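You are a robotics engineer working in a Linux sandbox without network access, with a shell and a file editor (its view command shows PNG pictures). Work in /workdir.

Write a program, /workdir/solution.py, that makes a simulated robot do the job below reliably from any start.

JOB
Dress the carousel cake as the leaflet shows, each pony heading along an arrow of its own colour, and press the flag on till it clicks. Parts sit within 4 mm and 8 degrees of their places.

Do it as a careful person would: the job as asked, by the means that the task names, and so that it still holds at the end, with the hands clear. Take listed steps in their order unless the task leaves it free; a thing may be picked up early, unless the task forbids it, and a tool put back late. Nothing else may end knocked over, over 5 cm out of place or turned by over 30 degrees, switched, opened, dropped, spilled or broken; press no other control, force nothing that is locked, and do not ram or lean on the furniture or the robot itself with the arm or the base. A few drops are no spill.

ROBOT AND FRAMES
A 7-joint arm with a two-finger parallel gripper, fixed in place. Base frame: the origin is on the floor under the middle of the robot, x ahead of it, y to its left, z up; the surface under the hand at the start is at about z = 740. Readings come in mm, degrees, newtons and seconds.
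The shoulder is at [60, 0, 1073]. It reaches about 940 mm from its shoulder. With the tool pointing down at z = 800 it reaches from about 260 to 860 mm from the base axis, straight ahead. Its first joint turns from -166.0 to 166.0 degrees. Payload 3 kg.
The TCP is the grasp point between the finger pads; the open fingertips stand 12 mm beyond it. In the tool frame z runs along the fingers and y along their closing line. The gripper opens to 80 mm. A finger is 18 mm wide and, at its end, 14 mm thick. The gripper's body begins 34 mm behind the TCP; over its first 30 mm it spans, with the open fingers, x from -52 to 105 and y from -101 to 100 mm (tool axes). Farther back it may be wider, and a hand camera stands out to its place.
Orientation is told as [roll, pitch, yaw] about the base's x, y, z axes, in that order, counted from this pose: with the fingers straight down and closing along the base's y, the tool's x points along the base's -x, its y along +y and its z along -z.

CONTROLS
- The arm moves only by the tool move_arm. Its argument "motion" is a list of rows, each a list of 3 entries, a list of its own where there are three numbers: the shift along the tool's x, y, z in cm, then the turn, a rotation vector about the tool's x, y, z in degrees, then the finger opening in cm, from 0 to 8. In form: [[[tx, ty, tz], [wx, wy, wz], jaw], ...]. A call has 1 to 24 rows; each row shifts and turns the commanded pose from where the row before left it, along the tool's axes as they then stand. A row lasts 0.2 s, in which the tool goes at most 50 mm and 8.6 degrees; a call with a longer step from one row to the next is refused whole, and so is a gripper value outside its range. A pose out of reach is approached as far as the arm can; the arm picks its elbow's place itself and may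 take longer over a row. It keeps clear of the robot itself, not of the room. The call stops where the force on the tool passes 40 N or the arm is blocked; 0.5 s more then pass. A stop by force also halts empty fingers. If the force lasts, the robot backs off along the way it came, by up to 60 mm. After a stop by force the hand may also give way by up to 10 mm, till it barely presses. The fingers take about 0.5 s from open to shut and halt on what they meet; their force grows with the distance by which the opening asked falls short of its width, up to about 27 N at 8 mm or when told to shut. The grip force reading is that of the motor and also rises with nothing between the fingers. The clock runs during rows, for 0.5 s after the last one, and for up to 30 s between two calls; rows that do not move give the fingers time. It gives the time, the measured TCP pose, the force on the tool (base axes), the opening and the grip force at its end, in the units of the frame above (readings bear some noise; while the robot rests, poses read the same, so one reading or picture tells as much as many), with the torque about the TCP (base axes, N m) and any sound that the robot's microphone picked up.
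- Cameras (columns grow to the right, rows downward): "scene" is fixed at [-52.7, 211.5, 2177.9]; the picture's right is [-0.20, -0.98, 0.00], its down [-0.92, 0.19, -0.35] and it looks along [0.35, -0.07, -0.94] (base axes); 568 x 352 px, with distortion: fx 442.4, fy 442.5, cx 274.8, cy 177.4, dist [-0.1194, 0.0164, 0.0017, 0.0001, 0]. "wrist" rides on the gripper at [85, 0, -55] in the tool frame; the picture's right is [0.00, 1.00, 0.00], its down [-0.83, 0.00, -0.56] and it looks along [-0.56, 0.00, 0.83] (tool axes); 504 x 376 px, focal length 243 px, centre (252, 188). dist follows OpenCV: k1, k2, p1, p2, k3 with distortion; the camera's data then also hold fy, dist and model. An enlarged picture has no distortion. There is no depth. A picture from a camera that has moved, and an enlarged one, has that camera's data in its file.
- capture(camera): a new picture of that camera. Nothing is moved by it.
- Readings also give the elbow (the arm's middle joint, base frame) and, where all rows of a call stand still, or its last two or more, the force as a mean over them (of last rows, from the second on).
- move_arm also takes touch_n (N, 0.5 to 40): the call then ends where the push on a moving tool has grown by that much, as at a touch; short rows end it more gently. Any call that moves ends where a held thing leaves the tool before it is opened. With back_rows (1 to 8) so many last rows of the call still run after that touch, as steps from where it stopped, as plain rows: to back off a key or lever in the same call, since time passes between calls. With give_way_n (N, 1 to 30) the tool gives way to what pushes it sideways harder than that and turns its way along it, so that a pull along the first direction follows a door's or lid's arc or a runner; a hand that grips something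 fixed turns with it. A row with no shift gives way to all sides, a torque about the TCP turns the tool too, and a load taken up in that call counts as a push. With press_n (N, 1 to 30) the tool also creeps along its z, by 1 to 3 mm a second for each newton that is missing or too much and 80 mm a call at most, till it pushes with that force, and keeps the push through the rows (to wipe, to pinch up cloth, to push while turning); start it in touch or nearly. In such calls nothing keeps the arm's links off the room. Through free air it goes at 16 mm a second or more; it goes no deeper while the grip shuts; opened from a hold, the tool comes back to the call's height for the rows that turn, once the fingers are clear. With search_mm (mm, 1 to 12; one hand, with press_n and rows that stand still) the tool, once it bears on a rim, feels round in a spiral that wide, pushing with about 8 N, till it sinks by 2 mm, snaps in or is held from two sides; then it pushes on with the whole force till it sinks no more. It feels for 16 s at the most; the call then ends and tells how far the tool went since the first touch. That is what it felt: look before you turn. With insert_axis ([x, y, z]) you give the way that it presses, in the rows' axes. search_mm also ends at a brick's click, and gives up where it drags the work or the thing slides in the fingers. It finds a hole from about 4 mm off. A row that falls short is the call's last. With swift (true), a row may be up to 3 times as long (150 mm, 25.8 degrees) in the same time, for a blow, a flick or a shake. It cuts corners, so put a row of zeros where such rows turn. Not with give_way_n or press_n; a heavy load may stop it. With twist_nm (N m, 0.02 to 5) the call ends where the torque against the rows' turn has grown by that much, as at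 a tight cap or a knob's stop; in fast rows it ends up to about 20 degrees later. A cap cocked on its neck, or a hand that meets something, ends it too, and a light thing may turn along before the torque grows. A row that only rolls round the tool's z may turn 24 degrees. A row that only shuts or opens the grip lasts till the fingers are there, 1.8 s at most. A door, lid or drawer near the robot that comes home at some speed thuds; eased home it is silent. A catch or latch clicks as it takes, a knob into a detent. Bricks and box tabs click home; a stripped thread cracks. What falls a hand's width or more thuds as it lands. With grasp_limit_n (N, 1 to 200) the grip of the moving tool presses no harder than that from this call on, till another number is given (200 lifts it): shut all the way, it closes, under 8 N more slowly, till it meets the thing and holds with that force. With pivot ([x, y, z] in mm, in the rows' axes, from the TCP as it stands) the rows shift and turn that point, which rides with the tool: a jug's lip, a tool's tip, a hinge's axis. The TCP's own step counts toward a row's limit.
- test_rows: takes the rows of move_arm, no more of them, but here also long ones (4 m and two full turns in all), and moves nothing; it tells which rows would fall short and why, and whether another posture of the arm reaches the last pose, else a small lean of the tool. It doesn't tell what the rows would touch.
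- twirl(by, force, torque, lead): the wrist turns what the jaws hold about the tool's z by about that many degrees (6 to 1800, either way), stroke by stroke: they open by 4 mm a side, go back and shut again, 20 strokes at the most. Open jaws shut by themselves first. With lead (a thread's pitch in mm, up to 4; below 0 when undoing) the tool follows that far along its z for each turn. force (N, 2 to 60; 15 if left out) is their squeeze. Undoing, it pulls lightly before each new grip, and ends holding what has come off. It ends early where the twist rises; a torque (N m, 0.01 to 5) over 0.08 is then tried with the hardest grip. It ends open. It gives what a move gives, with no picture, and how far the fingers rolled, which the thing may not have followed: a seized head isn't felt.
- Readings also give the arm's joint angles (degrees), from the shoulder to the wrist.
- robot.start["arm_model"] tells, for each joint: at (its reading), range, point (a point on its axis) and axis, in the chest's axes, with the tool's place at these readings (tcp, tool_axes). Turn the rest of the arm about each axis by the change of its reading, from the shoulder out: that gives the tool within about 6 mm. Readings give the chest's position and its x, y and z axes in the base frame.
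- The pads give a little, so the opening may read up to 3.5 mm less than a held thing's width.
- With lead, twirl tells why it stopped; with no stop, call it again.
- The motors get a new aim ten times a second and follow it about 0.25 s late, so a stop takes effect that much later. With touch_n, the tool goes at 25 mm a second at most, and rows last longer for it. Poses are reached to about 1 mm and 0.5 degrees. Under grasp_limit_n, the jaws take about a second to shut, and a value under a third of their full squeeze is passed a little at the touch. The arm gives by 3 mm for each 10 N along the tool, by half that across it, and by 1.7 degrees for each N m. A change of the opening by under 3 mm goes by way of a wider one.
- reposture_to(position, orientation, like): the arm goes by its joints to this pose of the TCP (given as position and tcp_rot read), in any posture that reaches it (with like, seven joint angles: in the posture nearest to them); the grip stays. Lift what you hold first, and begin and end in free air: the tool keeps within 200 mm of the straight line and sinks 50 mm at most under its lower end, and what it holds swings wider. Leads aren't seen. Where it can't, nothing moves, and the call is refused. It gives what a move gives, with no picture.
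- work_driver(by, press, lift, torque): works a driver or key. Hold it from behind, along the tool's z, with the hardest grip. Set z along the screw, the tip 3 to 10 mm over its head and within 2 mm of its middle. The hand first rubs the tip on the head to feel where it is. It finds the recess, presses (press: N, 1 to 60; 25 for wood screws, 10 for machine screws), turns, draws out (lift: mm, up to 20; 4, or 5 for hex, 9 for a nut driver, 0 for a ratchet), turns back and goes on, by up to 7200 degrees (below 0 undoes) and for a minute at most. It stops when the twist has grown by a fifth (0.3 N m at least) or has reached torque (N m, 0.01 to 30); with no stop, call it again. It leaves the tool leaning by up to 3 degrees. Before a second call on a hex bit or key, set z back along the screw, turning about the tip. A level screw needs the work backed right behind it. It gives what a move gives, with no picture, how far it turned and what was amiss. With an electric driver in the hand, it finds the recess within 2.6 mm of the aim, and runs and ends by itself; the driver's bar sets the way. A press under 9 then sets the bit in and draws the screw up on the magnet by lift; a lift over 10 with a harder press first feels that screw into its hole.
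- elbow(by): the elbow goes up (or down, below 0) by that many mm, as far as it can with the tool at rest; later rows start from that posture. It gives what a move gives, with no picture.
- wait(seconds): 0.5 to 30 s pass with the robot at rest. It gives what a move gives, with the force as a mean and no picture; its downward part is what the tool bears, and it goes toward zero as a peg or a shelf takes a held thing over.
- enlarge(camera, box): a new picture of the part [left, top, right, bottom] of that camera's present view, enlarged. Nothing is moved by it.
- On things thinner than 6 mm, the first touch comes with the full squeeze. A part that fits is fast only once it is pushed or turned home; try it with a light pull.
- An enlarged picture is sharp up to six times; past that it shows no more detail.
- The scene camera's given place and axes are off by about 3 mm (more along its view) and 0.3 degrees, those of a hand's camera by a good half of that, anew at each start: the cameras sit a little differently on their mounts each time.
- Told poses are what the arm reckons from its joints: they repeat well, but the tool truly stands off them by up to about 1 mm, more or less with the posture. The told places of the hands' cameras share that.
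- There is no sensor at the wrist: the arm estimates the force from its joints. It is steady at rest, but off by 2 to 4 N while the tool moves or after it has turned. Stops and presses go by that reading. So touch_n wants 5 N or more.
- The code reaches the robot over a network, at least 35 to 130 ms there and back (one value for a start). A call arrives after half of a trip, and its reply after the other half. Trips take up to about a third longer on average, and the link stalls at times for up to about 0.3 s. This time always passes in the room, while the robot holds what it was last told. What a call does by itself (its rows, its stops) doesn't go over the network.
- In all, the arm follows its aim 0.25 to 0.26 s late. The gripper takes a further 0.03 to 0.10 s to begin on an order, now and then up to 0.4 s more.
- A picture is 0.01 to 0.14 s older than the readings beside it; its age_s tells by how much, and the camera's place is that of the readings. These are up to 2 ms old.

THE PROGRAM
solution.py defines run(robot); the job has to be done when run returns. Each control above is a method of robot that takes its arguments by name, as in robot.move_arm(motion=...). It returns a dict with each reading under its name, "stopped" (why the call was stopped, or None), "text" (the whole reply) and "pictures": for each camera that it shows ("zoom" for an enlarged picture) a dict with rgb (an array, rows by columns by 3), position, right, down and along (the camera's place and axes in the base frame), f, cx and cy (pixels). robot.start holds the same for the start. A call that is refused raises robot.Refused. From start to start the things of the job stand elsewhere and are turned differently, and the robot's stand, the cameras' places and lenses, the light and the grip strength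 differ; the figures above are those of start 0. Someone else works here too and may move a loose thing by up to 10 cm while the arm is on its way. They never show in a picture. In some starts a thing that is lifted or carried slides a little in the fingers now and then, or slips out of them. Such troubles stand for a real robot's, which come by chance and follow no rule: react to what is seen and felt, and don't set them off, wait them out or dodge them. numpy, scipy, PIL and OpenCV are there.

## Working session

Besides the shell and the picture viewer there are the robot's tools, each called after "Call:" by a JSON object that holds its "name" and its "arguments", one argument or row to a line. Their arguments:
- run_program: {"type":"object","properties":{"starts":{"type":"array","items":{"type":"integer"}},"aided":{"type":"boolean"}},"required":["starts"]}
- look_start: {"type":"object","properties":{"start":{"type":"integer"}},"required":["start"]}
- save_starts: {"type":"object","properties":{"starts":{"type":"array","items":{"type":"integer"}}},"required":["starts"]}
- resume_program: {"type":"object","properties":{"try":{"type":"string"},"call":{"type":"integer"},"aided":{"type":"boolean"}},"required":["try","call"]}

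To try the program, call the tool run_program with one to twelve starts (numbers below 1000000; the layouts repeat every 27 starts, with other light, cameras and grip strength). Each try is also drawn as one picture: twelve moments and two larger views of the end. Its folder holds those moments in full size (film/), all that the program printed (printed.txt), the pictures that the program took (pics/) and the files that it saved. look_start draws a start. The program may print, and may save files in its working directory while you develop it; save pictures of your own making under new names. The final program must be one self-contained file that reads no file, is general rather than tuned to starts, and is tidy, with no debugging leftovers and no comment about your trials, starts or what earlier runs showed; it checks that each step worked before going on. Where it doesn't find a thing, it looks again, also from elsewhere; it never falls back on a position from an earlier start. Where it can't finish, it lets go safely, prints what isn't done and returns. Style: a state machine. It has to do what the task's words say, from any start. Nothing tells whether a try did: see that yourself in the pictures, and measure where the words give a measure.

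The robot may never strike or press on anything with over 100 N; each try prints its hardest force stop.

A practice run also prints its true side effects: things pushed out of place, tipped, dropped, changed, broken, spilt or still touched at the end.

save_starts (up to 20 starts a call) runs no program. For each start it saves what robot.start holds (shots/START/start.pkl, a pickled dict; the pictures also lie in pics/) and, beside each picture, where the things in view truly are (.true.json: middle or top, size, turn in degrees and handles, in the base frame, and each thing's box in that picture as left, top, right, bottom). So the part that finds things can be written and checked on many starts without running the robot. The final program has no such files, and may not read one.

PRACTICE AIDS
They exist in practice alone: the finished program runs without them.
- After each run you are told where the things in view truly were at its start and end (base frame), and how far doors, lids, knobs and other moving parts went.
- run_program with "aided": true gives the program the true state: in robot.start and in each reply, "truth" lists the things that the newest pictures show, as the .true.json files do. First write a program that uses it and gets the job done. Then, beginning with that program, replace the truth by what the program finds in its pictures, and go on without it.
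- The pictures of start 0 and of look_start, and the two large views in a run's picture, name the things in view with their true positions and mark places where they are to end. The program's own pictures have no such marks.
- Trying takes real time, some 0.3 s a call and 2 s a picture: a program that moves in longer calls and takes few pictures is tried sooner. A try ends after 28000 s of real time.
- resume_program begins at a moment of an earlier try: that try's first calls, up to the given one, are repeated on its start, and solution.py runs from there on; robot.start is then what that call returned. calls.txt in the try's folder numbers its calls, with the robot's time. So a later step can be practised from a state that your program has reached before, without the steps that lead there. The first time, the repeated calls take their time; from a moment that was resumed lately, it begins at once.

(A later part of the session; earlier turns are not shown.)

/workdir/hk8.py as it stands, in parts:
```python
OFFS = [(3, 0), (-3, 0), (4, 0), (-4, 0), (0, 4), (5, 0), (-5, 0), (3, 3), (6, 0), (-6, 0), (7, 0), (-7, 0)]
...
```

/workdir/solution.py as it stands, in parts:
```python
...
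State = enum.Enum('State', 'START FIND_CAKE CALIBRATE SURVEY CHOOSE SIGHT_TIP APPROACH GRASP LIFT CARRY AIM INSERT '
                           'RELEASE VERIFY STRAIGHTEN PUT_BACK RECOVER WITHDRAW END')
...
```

```bash
cd /workdir; cat env.sh build.sh; cat hk8.py; ls
```

```text
export OMP_NUM_THREADS=1 OPENBLAS_NUM_THREADS=1 MALLOC_TRIM_THRESHOLD_=1000000000 MALLOC_MMAP_THRESHOLD_=1000000000
cat src/[a-e]*.py > core.py
cat core.py dev_tail.py $1 > solution.py


OFFS = [(3, 0), (-3, 0), (4, 0), (-4, 0), (0, 4), (5, 0), (-5, 0), (3, 3), (6, 0), (-6, 0), (7, 0), (-7, 0)]
RUN, CALL = '039_start193', 379
_pl0 = Planner.__init__
def _pl(self, start):
    _pl0(self, start if 'arm_model' in start else pickle.load(open(f'/workdir/runs/{RUN}/log.pkl', 'rb'))[0]['reply'])
Planner.__init__ = _pl
resume_at(RUN, CALL)
def truth(job):
    T = job.arm.robot.capture(camera='scene').get('truth', [])
    return [(t['name'].split()[-1][:2], *[round(v) for v in t['centre']]) for t in T if t['name'].split()[-1] in ('pole', 'canopy', 'bead')]
def HOOK(job, name):
    p = job.part
    if not p or p.kind != 'bead': return
    if name == 'insert': note('   ## short', round(job.arm.tool[2, 3] - job.goal[2, 3], 1), 'op', job.arm.opening, truth(job))
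    if name == 'verify' and p.seated and job.arm.column is None:
        note('   ## seated', truth(job))
        if not OFFS: return State.END
        t = job.transfer; t.pick = t.place; p.seated = False; p.mishaps = 0
        a, c = OFFS.pop(0); d = unit(t.place.goal[:3, 0] * LEVEL); note('## OFFSET', a, c)
        here = place_of(job.goal @ job.held)
        job.kit.set_part(p, upright((*here[:2], t.seat[2, 3]), yaw_of(t.seat)))
        job.carried_to = []; job.head_for(t.place, shifted(p.frame, a * d + c * np.cross(UP, d)))
        return State.APPROACH
    if name == 'recover' and not job.arm.holding: return State.END
aided1.py
aided2.py
body.py
build.sh
c163.py
c185.py
c185b.py
c193.py
c197.py
cand_037.py
cand_038.py
core.py
data.py
dev.py
dev_log.py
dev_tail.py
dims.py
ed.py
env.sh
ev_aim.py
ev_cal.py
ev_cal2.py
ev_find.py
ev_flag.py
ev_hand.py
ev_placed.py
ev_reach.py
ev_reach2.py
ev_seat.py
ev_show.py
ev_skew.py
ev_sum.py
ev_tip.py
f1.txt
f154.py
f2.txt
fl.py
good_028.py
good_032.py
good_033.py
good_037.py
h1.txt
h2.txt
hard.py
hk1.py
hk2.py
hk3.py
hk4.py
hk5.py
hk6.py
hk7.py
hk8.py
hk_r.py
kin.py
lg.py
lib0.py
m1.py
m2.py
mont.py
off1.py
off2.py
off3.py
off4.py
off5.py
off6.py
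off7.py
ov.py
p164.py
pegs.py
pics
pv.py
q164.py
runs
s1.txt
s2.txt
shots
shw.py
simplan.py
solution.py
src
start0
start193.pkl
stats.py
summ.py
sv.py
t33.py
t36.py
t58.py
tb.py
tf.py
th.py
th2.py
th3.py
tile.py
v181.py
v36.py
vabs.py
vis.py
vm.py
vslot.py
vslot2.py
vslot3.py
vspin.py
w320.py
why.py
x1.py
```

```bash
cd /workdir; . ./env.sh; cat dev_tail.py; cat src/e3_job.py
```

```text
import pickle, time, traceback, sys, builtins
OUT = open('out.txt', 'w'); SHORT = []
def note(*a): builtins.print(*a, file=OUT, flush=True)
def print(*a): note('>>>', *a); SHORT.append(' '.join(map(str, a))[:90])
class Logged:
    def __init__(self, robot):
        self._r, self.start, self.Refused = robot, robot.start, robot.Refused
        self.n, self.tag, self.log, self.extra = 0, 'start', [], {}
        self._keep('start', {}, robot.start)
    def _keep(self, name, kw, r):
        self.log.append(dict(n=self.n, tag=self.tag, call=name, kw=kw, extra=dict(self.extra), reply={k: v for k, v in r.items() if k not in ('pictures', 'text')}, notes=self.notes(r), cam=list(r.get('pictures') or {})))
    def notes(self, r):
        skip = ('t', 'position', 'tcp_rot', 'wrist_force', 'ft_torque', 'opening', 'finger_force', 'joint angles', 'elbow', 'chest position', 'chest axes', 'mean force')
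        return [l[:110] for l in r['text'].split('\n') if l.split(':')[0] not in skip and not l.startswith('joints allow')]
    def __getattr__(self, name):
        def call(**kw):
            self.n += 1
            try: r = getattr(self._r, name)(**kw)
            except self.Refused as e: print('REFUSED', self.n, name, str(e)[:50]); note(kw); raise
            self._keep(name, kw, r); self.last = r
            if name in ('capture', 'enlarge'): note(f'  [{self.n}] pic')
            elif 'position' in r and (r.get('stopped') or self.notes(r) or 'INSERT' in self.tag):
                note(f"  [{self.n}] {name[:4]} t{r['t']} {r['position']} {r['tcp_rot']} F{r['wrist_force']} op{r['opening']} {self.notes(r) or ''}")
            return r
        return call
def _spy(name):
    f = globals()[name]
    def g(*a, **k):
        s = f(*a, **k); d = inverse(a[2]) @ s.frame
        note(f'     {name} {a[1]} support {s.support:.2f} moved {np.round(place_of(s.frame - a[2]), 1)} tilt {tilt_of(d):.1f} yaw {yaw_of(d):.1f}'); return s
    globals()[name] = g
_spy('measure_held'); _spy('measure_standing')
def _state(name):
    f = getattr(Job, name)
    def g(self):
        r = self.arm.robot; t0 = time.time(); p = self.part
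        r.tag = f"{p.name if p else ''}:{name.upper()}"
        r.extra = dict(part=p and p.name, kind=p and p.kind, frame=p and p.frame, held=self.held, seat=self.seat, cake=self.kit.cake, mounting=self.camera.mounting.copy())
        note(f'{r.tag} n{r.n} t{self.arm.reading["t"]}')
        if name == 'choose':
            STATES[r.n] = pickle.dumps(dict(cake=self.kit.cake, board=self.planner.board, things=self.planner.things, mounting=self.camera.mounting, slots=self.kit.rack_slots, tidied=self.kit.tidied, parts={q.name: (q.frame, q.seated) for q in self.kit.parts}))
            pickle.dump(STATES, open('states.pkl', 'wb'))
        nxt = f(self); nxt = HOOK(self, name) or nxt
        if name == 'choose' and self.part:
            t = self.transfer; note(f'== {self.part.name} cost {t.cost:.1f}', np.round(place_of(self.part.frame)), '->', np.round(place_of(t.seat)), 'tilt', round(180 - tilt_of(t.pick.goal)), f'{time.time() - t0:.0f}s')
            if not self.kit.on_cake(t.seat): SHORT.append('park ' + self.part.name)
        if name == 'calibrate': note('   mounting', np.round(place_of(self.camera.mounting), 1), 'cake', np.round(place_of(self.kit.cake), 1), round(yaw_of(self.kit.cake), 1))
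        if name == 'aim': note('   seat moved', np.round(place_of(self.seat - self.transfer.seat), 1), 'goal moved', np.round(place_of(self.goal - self.way.goal), 1), round(angle_between(self.goal, self.way.goal), 1))
        if name == 'survey':
            state = dict(cake=self.kit.cake, board=self.planner.board, parts={q.name: q.frame for q in self.kit.parts}, joints=self.arm.joints)
            if not os.path.exists('survey.pkl'): pickle.dump(state, open('survey.pkl', 'wb'))
            note('   lost', [q.name for q in self.kit.lost], f'{time.time() - t0:.0f}s')
            if self.kit.lost: SHORT.append('lost ' + str([q.name for q in self.kit.lost]))
            if STOP_AFTER_SURVEY: return State.END
        return nxt
    setattr(Job, name, g)
import os
for _s in State:
    if _s is not State.END: _state(_s.name.lower())
STOP_AFTER_SURVEY = False
STATES = {}
def restore(job, run, n):
    run = '/workdir/runs/' + run; kit = job.kit
    if os.path.exists(run + '/states.pkl'):
        S = pickle.loads(pickle.load(open(run + '/states.pkl', 'rb'))[n])
        kit.cake, job.planner.board, job.planner.things, kit.rack_slots, kit.tidied = S['cake'], S['board'], S['things'], S['slots'], S['tidied']
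        for q in kit.parts: q.frame, q.seated = S['parts'][q.name]
        job.camera.mounting[:] = S['mounting']
    else:
        S = pickle.load(open(run + '/survey.pkl', 'rb')); kit.set_board(S['board']); kit.set_cake(S['cake'])
        for q in kit.parts: kit.found(q, S['parts'][q.name])
        job.camera.mounting[:] = pickle.load(open(run + '/log.pkl', 'rb'))[-1]['extra']['mounting']
    job.planner.surveyed = job.cake_known = True
def resume_at(run, n):
    def start(self):
        restore(self, run, n); return State.CHOOSE
    Job.start = start
def HOOK(job, name): pass
def run(robot):
    r = Logged(robot); t0 = time.time()
    try: Job(r).run()
    except Exception: print(traceback.format_exc()[-90:]); note(traceback.format_exc())
    pickle.dump(r.log, open('log.pkl', 'wb'))
    import resource; builtins.print(' | '.join(SHORT)[-500:], f'[{time.time() - t0:.0f}s {resource.getrusage(0).ru_maxrss >> 10}MB]')


# ----------------------------------------------------------------------------------------------
# The job, as a state machine
# ----------------------------------------------------------------------------------------------
State = enum.Enum('State', 'START FIND_CAKE CALIBRATE SURVEY CHOOSE SIGHT_TIP APPROACH GRASP LIFT CARRY AIM INSERT '
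                           'RELEASE VERIFY STRAIGHTEN PUT_BACK RECOVER WITHDRAW END')

# Look-outs for the cake as (bearing, distance from the base), and rounds of views of the table as (x, y, yaw, pitch)
# in the board's frame.
LOOK_OUTS = ((10, 520), (55, 520), (-35, 520), (30, 420), (-10, 620), (90, 520), (-75, 520))
SURVEY_ROUNDS = (((0, 280, 0, 0), (0, 300, 25, 12), (90, 0, 0, 30), (0, -250, -25, 20), (0, -270, 0, 0)),
                 ((0, 290, -35, 8), (60, 200, 55, 15), (-60, 0, 0, 10), (0, -200, 35, 15), (0, -330, -50, 8)),
                 ((-60, 300, 0, -12), (120, 100, 70, 25), (120, -80, -70, 25), (-60, -250, 0, -12)))
LOOK_HEIGHT = 45.0
AIM_HEIGHT = 34.0
PROBES = np.vstack([np.zeros(3), circle(2.3, 0, 6)])
SEATED_WITHIN = 2.5
UPRIGHT_WITHIN = 3.0
SMALL_TURN = 3.0
CLEARLY_SEEN, SEEN, BARELY_SEEN = 0.5, 0.32, 0.26
MOST_CARRIES, MOST_MISHAPS, MOST_TROUBLES = 5, 6, 25


class Job:
    """Each state is the method of the same name, and returns the state that comes next."""

    def __init__(self, robot):
        self.planner = Planner(robot.start)
        self.arm = Arm(robot, self.planner)
        self.camera = Camera(robot, self.arm)
        self.kit = Kit(self.planner)
        self.cake_known, self.pictures, self.troubles = False, [], 0
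        self.transfer = self.part = self.handling = None
        self.goal = self.way = self.seat = self.planned_seat = self.standing = self.held = self.foot = None
        self.tries, self.carried_to, self.putting_back = 0, [], False

    def run(self):
        state = State.START
        while state is not State.END:
            try:
                state = getattr(self, state.name.lower())()
            except (Trouble, self.arm.robot.Refused) as trouble:
                print(f'{state.name}, {self.part.label if self.part else "no part"}: {trouble}')
                self.troubles += 1
                if isinstance(trouble, Dropped):
                    self.kit.set_part(self.part, self.part.frame)
                if self.troubles > MOST_TROUBLES:
                    state = State.END if state is State.WITHDRAW else State.WITHDRAW
                else:
                    state = State.RECOVER
        undone = [part.label for part in self.kit.parts if not part.seated]
        print(f'Not done: {", ".join(undone)}.' if undone else 'The carousel is dressed and the flag has clicked.')

    # Looking round

    def start(self):
        self.arm.rise(1150)
        return State.FIND_CAKE

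    def find_cake(self):
        spots = np.array(list(itertools.product(range(-100, 800, 4), range(-700, 750, 4), [TABLE_Z + BOARD_THICKNESS])))
        for angle, reach in LOOK_OUTS:
            if not self.camera.aim_at(heading(angle) * reach + UP * 830, 470, angle, 34):
                continue
            for spot in candidates([self.camera.whole()], 'cake', spots, NOTHING, 3):
                picture = self.camera.enlarged(spot + circle(110, CAKE_HEIGHT, 12))
                sighting = examine([picture], 'cake', spot, NOTHING)
                if sighting.support > LEAST_SUPPORT['cake']:
                    cake = shifted(sighting.frame, UP * (spot[2] - sighting.frame[2, 3]))
                    self.kit.set_cake(facing_away([picture], cake))
                    return State.CALIBRATE
        print('The cake was not found.')
        return State.WITHDRAW

    def calibrate(self):
        cake, close_ups, self.pictures = self.kit.cake, [], []
        if not self.planner.surveyed:
            self.kit.set_board(cake)
        for yaw, pitch in ((-80, 5), (0, 34), (80, 5)):
            if self.camera.aim_at(place_of(cake) + UP * CAKE_HEIGHT, 330, yaw_of(cake) + yaw, pitch):
                close_ups.append(self.camera.enlarged(transform(cake, circle(100, CAKE_HEIGHT, 12))))
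                self.pictures.append(self.camera.whole())
        cake = calibrated(close_ups, cake) if close_ups else cake
        if fitted(close_ups, 'cake', cake, np.zeros(6), reaches=()).support < LEAST_SUPPORT['cake']:
            raise Trouble('the cake is not where it was seen')
        self.kit.set_cake(facing_away(close_ups, cake))
        if not self.planner.surveyed:
            self.kit.set_board(self.kit.cake)
        self.cake_known = True
        return State.SURVEY

    def survey(self):
        for views in SURVEY_ROUNDS:
            if not self.kit.lost:
                break
            for x, y, yaw, pitch in views:
                target = self.planner.board @ pose((x, y, 40))
                if self.camera.aim_at(place_of(target), 370, yaw_of(target) + yaw, pitch):
                    field = transform(target, CORNERS * (110, 135, 50) + UP * 10)
                    self.pictures += [self.camera.whole(), self.camera.enlarged(field)]
            self.pick_out_parts()
        self.pictures, self.planner.surveyed, self.kit.searched = [], True, True
        if any(part.kind == self.kit.step for part in self.kit.lost):
            print(f'A {self.kit.step} was not found.')
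            return State.WITHDRAW
        return State.CHOOSE

    def pick_out_parts(self):
        kit = self.kit
        if not self.planner.surveyed:
            board = fitted(self.pictures, 'board', self.planner.board, (10, 10, 0, 0, 0, 2),
                           blockers=self.planner.things['cake'], reaches=(14, 9, 5, 3, 2))
            kit.set_board(board.frame)
        for label in dict.fromkeys(part.label for part in kit.lost):
            lost = [part for part in kit.lost if part.label == label]
            known = np.vstack([kit.blockers(), self.planner.things['cake']])
            spots = table_spots(self.planner.board, kind_of(label))
            for part, frame in zip(lost, find(self.pictures, label, spots, known, len(lost))):
                kit.found(part, frame)

    def choose(self):
        self.part = None
        if self.kit.step is None:
            return State.WITHDRAW
        if not self.cake_known:
            return State.FIND_CAKE
        if any(part.kind == self.kit.step or not self.kit.searched for part in self.kit.lost):
            return State.SURVEY
        self.transfer = self.kit.next_transfer()
        if self.transfer is None:
            self.part = self.kit.waiting[0]
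            self.part.mishaps += MOST_MISHAPS // 2
            self.lose(self.part)
            raise Trouble('the arm has no way to take the part to its place')
        self.part, self.handling = self.transfer.part, HANDLING[self.transfer.part.kind]
        self.carried_to, self.putting_back = [], False
        self.head_for(self.transfer.place, self.transfer.seat)
        self.arm.set_jaw(self.handling.opening)
        return State.SIGHT_TIP if self.threading else State.APPROACH

    def head_for(self, way, seat):
        self.way, self.seat, self.planned_seat, self.tries = way, seat, seat, 0

    @property
    def threading(self):
        """Whether the part in hand is to go onto the pole."""
        return self.part.kind in LOOSE_KINDS and self.kit.on_cake(self.seat)

    def sight_tip(self):
        """Measures the top of the pole from the posture in which the next part will be threaded onto it."""
        tip = axis_seat(self.kit.cake, 'tip')
        self.arm.travel(self.way)
        sightings = []
        for height in (self.handling.depth + 12, self.handling.lifts[1]):
            if best_of(sightings).support < 0.65:
                self.arm.move_freely(shifted(self.way.goal, UP * height))
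                sightings.append(measure_standing([self.camera.close_up('tip', tip, 18)], 'tip', tip, 11))
        sighting = best_of(sightings)
        if sighting.support < CLEARLY_SEEN:
            self.cake_known = False
            raise Trouble('the top of the pole is not over the cake')
        if self.part.kind == 'canopy':
            self.kit.set_cake(shifted(self.kit.cake, place_of(sighting.frame - tip) * LEVEL))
        self.seat = upright((*place_of(sighting.frame)[:2], self.seat[2, 3]), yaw_of(self.seat))
        return State.APPROACH

    # Taking a part

    def approach(self):
        part, pick = self.part, self.transfer.pick
        self.arm.travel(pick)
        if part.kind in ('pole', *LOOSE_KINDS):
            self.check_loose_parts()
        for height in (LOOK_HEIGHT, 2 * LOOK_HEIGHT):
            self.arm.move_freely(shifted(pick.goal, UP * min(height, pick.lift)))
            sighting = self.look_at(part)
            if sighting.support > SEEN:
                break
        else:
            self.lose(part)
            raise Trouble('the part is not where it was seen')
        self.standing, followed = sighting.frame, sighting.frame @ inverse(part.frame) @ pick.goal
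        if tilt_of(sighting.frame) < ASKEW:
            self.kit.set_part(part, upright(place_of(sighting.frame), yaw_of(sighting.frame)))
            self.kit.note_slot(part)
        goals = [followed] * (part.kind in ('pony', 'flag')) + [shifted(pick.goal, place_of(followed - pick.goal))]
        roomy = self.planner.hand_gaps(np.array(goals), self.arm.jaw, self.planner.obstacles([part.name])) > LEAST_GAP
        if not roomy.any():
            self.planner.note_bump(pick.goal, self.arm.jaw)
            raise Trouble('there is no room for the fingers')
        self.goal = goals[roomy.argmax()]
        return State.GRASP

    def look_at(self, part, reach=5, stilt=np.inf):
        picture, blockers = self.camera.close_up(part.kind, part.frame, reach + 8), self.kit.blockers(but=part)
        sighting = measure_standing([picture], part.kind, part.frame, reach, blockers, stilt)
        if part.kind in LOOSE_KINDS or sighting.support > CLEARLY_SEEN:
            return sighting
        askew = (measure_tipped if part.kind == 'pony' else measure_leaning)(picture, part.kind, part.frame, blockers)
        return askew if askew.support > max(sighting.support, BARELY_SEEN) + 2 * SLIDE_EVIDENCE else sighting

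    def lose(self, part):
        """Forgets where a part is, and keeps the present view for the search."""
        self.kit.set_part(part, None)
        self.pictures = [self.camera.whole()]

    def check_loose_parts(self):
        """Makes sure that the loose parts in view have not been moved."""
        picture = self.camera.whole()
        for part in self.kit.of(*LOOSE_KINDS):
            blockers = np.vstack([self.kit.blockers(but=part), self.planner.things['cake']])
            if (part.frame is not None and not part.seated and part.mishaps < 3
                    and Outline(picture, part.kind, part.frame, blockers).share > 0.7
                    and measure_standing([picture], part.kind, part.frame, 5, blockers).support < SEEN
                    and self.look_at(part).support < SEEN):
                self.part = part
                self.lose(part)
                raise Trouble('the part has been moved')

    def come_down(self):
        """Lowers the open fingers round the part, feeling for anything in their way."""
        for height, step in ((14, 20), (0, 5)):
            if not self.arm.move(self.arm.corrected(shifted(self.goal, UP * height)), step, touch_n=10):
                self.planner.note_bump(self.goal, self.arm.jaw)
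                raise Trouble('the fingers met something')

    def grasp(self):
        arm, part = self.arm, self.part
        self.come_down()
        arm.set_jaw(0)
        if not -4.0 < arm.opening - self.handling.width < 2.0 or arm.opening < 1.5:
            arm.release(self.handling.opening)
            raise Trouble('the fingers did not close on the part')
        arm.held_width = arm.opening
        self.hold(centred_in_fingers(part.kind, inverse(arm.tool) @ self.standing))
        self.planner.things.pop(part.name)
        return State.LIFT

    def hold(self, held):
        self.held, self.arm.load = held, placed(held, SHAPES[self.part.kind])

    def look_in_hand(self):
        """The frame of the held part in the tool's frame as the camera sees it, or None; a slide is remembered."""
        kind, frame = self.part.kind, self.arm.tool @ self.held
        sighting = measure_held(self.camera.close_up(kind, frame, 10, 2.2 * self.handling.slide), kind, frame)
        if sighting.support < SEEN:
            return None
        seen = inverse(self.arm.tool) @ sighting.frame
        if distance(seen, self.held) > 3 or angle_between(seen, self.held) > 2.5:
            self.hold(seen)
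        return seen

    def lift(self):
        grasped = self.held
        self.arm.move_freely(shifted(self.arm.aim, UP * 30), 10)
        self.arm.rise(self.transfer.pick.ceiling)
        if self.look_in_hand() is None:
            self.arm.move_freely(shifted(self.arm.aim, UP * -12))
            if self.look_in_hand() is None:
                raise Trouble('the part is not seen between the fingers')
        if abs(place_of(inverse(grasped) @ self.held)[2]) > self.handling.slide:
            raise Trouble('the part has slid too far to be carried')
        return State.CARRY

    # Setting it down

    def pose_to_seat(self, held, share=1.0):
        """The tool's pose that sets a part, held in this way, onto the seat, with a share of the turn to right it."""
        planned, seat = self.way.goal, self.seat
        if self.part.kind in ROUND_KINDS:
            seat = seat @ upright((0, 0, 0), yaw_of(inverse(seat) @ planned @ held))
        turned = pose(axes=rotation(share * rotation_vector((seat @ inverse(planned @ held))[:3, :3]))) @ planned
        return shifted(turned, place_of(seat - turned @ held))

    def goal_on_way(self, held):
        """The pose to seat the part in which the arm keeps to the posture that was planned for it."""
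        goal = self.pose_to_seat(held)
        return goal if angle_between(goal, self.way.goal) < SMALL_TURN else self.pose_to_seat(held, 0.0)

    def carry(self):
        """Takes the part to a way down on which it is as upright as there is room for."""
        self.carried_to.append(self.seat)
        for share in (1.0, 0.75, 0.5):
            goal = self.pose_to_seat(self.held, share)
            ways = [self.way] if angle_between(goal, self.way.goal) < SMALL_TURN / 2 else self.planner.approaches(
                [goal], self.way.lift, self.handling.opening, self.transfer.ignore, LEAST_GAP)
            if ways:
                self.way = ways[0]
                break
        if tilt_of(self.way.goal @ self.held) > self.handling.tilt and not self.putting_back:
            raise Trouble('the part has tipped too far in the fingers')
        self.arm.travel(self.way)
        return State.AIM

    def put_back(self):
        """Takes the part back to be gripped afresh; a pony goes to whichever slot has room to right it."""
        self.putting_back = True
        self.head_for(self.transfer.pick, self.part.frame)
        if self.part.kind == 'pony':
            seats = [(seat, penalty) for seat, penalty in self.kit.slots_for(self.part)
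                     if all(distance(seat, tried) > 12 for tried in self.carried_to)]
            ways = self.planner.approaches([seat @ inverse(self.held) for seat, _ in seats], self.handling.lifts[1],
                                           self.handling.opening, least=LEAST_GAP)
            if ways:
                way = min(ways, key=lambda way: way.cost + seats[way.index][1])
                self.head_for(way, seats[way.index][0])
        return State.CARRY

    def seat_as_seen(self):
        """The seat as the camera sees it past the held part."""
        kit, seat = self.kit, self.planned_seat
        blockers = np.vstack([kit.blockers(), placed(self.arm.tool, self.arm.load + (0, 0, 0, 3))])
        if kit.on_cake(seat):
            picture = self.camera.enlarged(transform(kit.cake, circle(95, CAKE_HEIGHT, 12)))
            sighting = measure_cake(picture, kit.cake, blockers)
            if sighting.support < SEEN:
                self.cake_known = False
                raise Trouble('the cake is not where it was seen')
            return sighting.frame @ inverse(kit.cake) @ seat
        if self.part.kind == 'pony':
            sighting = measure_standing([self.camera.close_up('slot', seat, 25)], 'slot', seat, 6, blockers)
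            return sighting.frame if sighting.support > CLEARLY_SEEN else seat
        return seat

    def aim(self):
        """Holds the part over its seat and measures both with the same camera."""
        carried, above = self.held, UP * min(self.handling.depth + AIM_HEIGHT, self.way.lift)
        self.arm.move_freely(shifted(self.goal_on_way(carried), above))
        seen = self.look_in_hand()
        if angle_between(self.held, carried) > SMALL_TURN / 2 and len(self.carried_to) < MOST_CARRIES:
            return State.CARRY
        seen = self.held if seen is None else seen
        if not self.threading:
            self.seat = self.seat_as_seen()
        self.goal, self.foot = self.goal_on_way(seen), place_of(seen)
        return State.INSERT

    def lower(self, height, step, force, offset=0.0):
        """Moves gently to a height over the seat, and tells how high over it the part has stopped."""
        arm = self.arm
        arm.move(arm.corrected(shifted(self.goal, UP * height + offset), self.foot), step, touch_n=force)
        return arm.tool[2, 3] - self.goal[2, 3]

    def insert(self):
        arm, depth = self.arm, self.handling.depth
        clicks = self.part.kind == 'flag' and self.threading
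        bottom = -3 if clicks or self.putting_back else 0.3
        self.tries, arm.sounds = self.tries + 1, ''
        short = self.lower(depth + 12, 10, 10)
        for offset in PROBES[:1 if self.tries == 1 else None]:
            if short < depth + 15:
                self.lower(depth + 3, 5, 10, offset)
                short = self.lower(bottom, 3, 12, offset)
            if short < depth - 5:
                if 'snap' not in arm.sounds if clicks else short > SEATED_WITHIN:
                    short = self.lower(2 * bottom, 2, 20, offset)
                break
            arm.rise(self.goal[2, 3] + depth + 3)
        # A part that binds on the pole would lift the pole with it, but slides home by itself when it is let go.
        allowed = depth - 5 if self.threading else SEATED_WITHIN if self.tries < 3 else depth / 2
        if 'snap' in arm.sounds if clicks else short < allowed:
            return State.RELEASE
        if self.tries < 3:
            print(f'The {self.part.label} stopped {short:.0f} mm short of its seat.')
            arm.rise(min(self.goal[2, 3] + depth + AIM_HEIGHT, self.way.ceiling))
            return State.AIM
        raise Trouble('the part does not go into its seat')

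    def release(self):
        self.arm.release(self.handling.opening)
        self.kit.set_part(self.part, upright(place_of(self.seat), yaw_of(self.goal @ self.held)))
        self.arm.move_freely(shifted(self.arm.aim, UP * LOOK_HEIGHT), 15)
        return State.VERIFY

    def verify(self):
        part = self.part
        reach, stilt = 3, np.inf
        if self.threading:
            reach, stilt = 9, distance(part.frame, axis_seat(self.kit.cake, 'pole'))
        sighting = self.look_at(part, reach, stilt)
        if sighting.support < SEEN:
            self.arm.leave_column()
            sighting = self.look_at(part, reach + 2, stilt)
        if sighting.support < BARELY_SEEN:
            self.lose(part)
            raise Trouble('the part does not stand where it was set down')
        if part.kind == 'pony' and (tilt_of(sighting.frame) > ASKEW or sighting.support < CLEARLY_SEEN
                                    and distance(sighting.frame, part.frame) > SEATED_WITHIN):
            raise Trouble('the part stands askew in its slot')
        part.seated, part.moves = self.kit.on_cake(part.frame), part.moves + 1
        if part.kind == 'pole':
            self.kit.tidied = False
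        gripped = sighting.frame @ pose(UP * inverse(self.held)[2, 3])
        self.goal = shifted(self.goal, place_of(gripped - self.goal) * LEVEL)
        if self.threading and np.linalg.norm(place_of(self.goal - self.kit.cake) * LEVEL) > UPRIGHT_WITHIN:
            print(f'The pole leans under the {part.label}.')
            if self.tries < 5:
                return State.STRAIGHTEN
        self.arm.leave_column()
        return State.CHOOSE

    def straighten(self):
        """Grips the uppermost part again and draws the pole, which has play in its hole, back onto the cake's axis."""
        arm, cake = self.arm, self.kit.cake
        self.tries, arm.column = self.tries + 1, self.way
        self.come_down()
        arm.set_jaw(0)
        self.seat, self.goal = (shifted(frame, place_of(cake - frame) * LEVEL) for frame in (self.seat, self.goal))
        arm.move(arm.corrected(self.goal), 2, touch_n=10)
        return State.RELEASE

    # Getting out of trouble

    def recover(self):
        self.arm.leave_column()
        if self.part:
            self.part.mishaps += 1
        if self.arm.holding and len(self.carried_to) < MOST_CARRIES:
            return State.PUT_BACK
        if self.arm.holding:
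            self.let_go()
        return State.WITHDRAW if self.part and self.part.mishaps > MOST_MISHAPS else State.CHOOSE

    def let_go(self):
        """Lowers the held part onto whatever is under it and opens the fingers."""
        arm = self.arm
        height = arm.aim[2, 3]
        arm.move(shifted(arm.aim, UP * (TABLE_Z - (arm.tool @ self.held)[2, 3])), 5, touch_n=7)
        arm.release(self.handling.opening)
        self.kit.set_part(self.part, None)
        arm.rise(height)

    def withdraw(self):
        self.part = self.part if self.arm.holding else None
        if self.arm.holding:
            self.let_go()
        self.arm.leave_column()
        if self.kit.cake is not None:
            self.camera.aim_at(place_of(self.kit.cake) + UP * 150, 480, yaw_of(self.kit.cake), 0)
        return State.END


def run(robot):
    Job(robot).run()
```

```bash
cd /workdir; . ./env.sh; python3 - <<'E'
s=open('hk8.py').read()
s=s.replace("    if name == 'recover' and not job.arm.holding: return State.END\n","    if name == 'recover' and not job.arm.holding and len(OFFS) < 12 and job.troubles > 4: return State.END\n")
open('hk8.py','w').write(s)
E
sh build.sh hk8.py; tail -3 solution.py
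```

```text
        job.carried_to = []; job.head_for(t.place, shifted(p.frame, a * d + c * np.cross(UP, d)))
        return State.APPROACH
    if name == 'recover' and not job.arm.holding and len(OFFS) < 12 and job.troubles > 4: return State.END
```

Call:
{"name": "resume_program", "arguments": {
  "try": "039_start193",
  "call": 379,
  "aided": true
}}

```text
start 193: the program ran to its end; ended at 1085 s after 410 calls; force stops 0; side effects: none; picture: runs/045_start193/film.png
truly, at the start (base frame, mm): iced cake middle [417.0, -382.0, 791.0], turned -135.0 degrees; pink pony biscuit middle [629.0, -49.0, 782.0], turned -135.0 degrees; blue pony biscuit middle [624.0, -167.0, 782.0], turned -135.0 degrees; yellow pony biscuit middle [743.0, -162.0, 782.0], turned 45.0 degrees; pink pony biscuit middle [681.0, -224.0, 782.0], turned 45.0 degrees; blue pony biscuit middle [686.0, -106.0, 782.0], turned -135.0 degrees; yellow pony biscuit middle [568.0, -111.0, 782.0], turned -135.0 degrees; candy stick middle [516.0, -162.0, 819.0], turned -135.0 degrees; candy stick middle [573.0, -219.0, 819.0], turned -135.0 degrees; candy stick middle [629.0, -276.0, 819.0], turned -135.0 degrees; candy stick middle [477.0, -201.0, 819.0], turned -135.0 degrees; candy stick middle [534.0, -258.0, 819.0], turned -135.0 degrees; candy stick middle [591.0, -314.0, 819.0], turned -135.0 degrees; centre pole middle [350.0, -572.0, 863.0], turned -135.0 degrees; striped canopy middle [123.0, -658.0, 788.0], turned 170.0 degrees; wooden bead middle [581.0, -464.0, 750.0], turned -21.0 degrees
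truly, at the end (base frame, mm): iced cake middle [417.0, -382.0, 791.0], turned -135.0 degrees; pink pony biscuit middle [435.0, -314.0, 846.0], turned 165.0 degrees; blue pony biscuit middle [367.0, -332.0, 846.0], turned -135.0 degrees; pink pony biscuit middle [399.0, -449.0, 846.0], turned -15.0 degrees; yellow pony biscuit middle [350.0, -399.0, 846.0], turned -75.0 degrees; candy stick middle [350.0, -364.0, 871.0], turned 166.0 degrees; candy stick middle [367.0, -431.0, 871.0], turned -167.0 degrees; centre pole middle [417.0, -381.0, 915.0], turned -119.0 degrees; striped canopy middle [417.0, -381.0, 958.0], turned -135.0 degrees; wooden bead middle [226.0, -416.0, 762.0], turned -1.0 degrees; pennant flag middle [569.0, -474.0, 745.0], turned -44.0 degrees; cake parts board middle [415.0, -380.0, 758.0], turned -135.0 degrees
GRASP, bead: the fingers met something | The bead stopped 31 mm short of its seat. | VERIFY, bead: the part does not stand where it was set down | park flag | APPROACH, flag: the part has been moved | lost ['flag'] | The bead stopped 30 mm short of its seat. | The bead stopped 31 mm short of its seat. | The bead stopped 31 mm short of its seat. | INSERT, bead: the part does not go into its seat | GRASP, bead: the fingers did not close on the part | Not done: bead, flag. [616s 226MB]
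```

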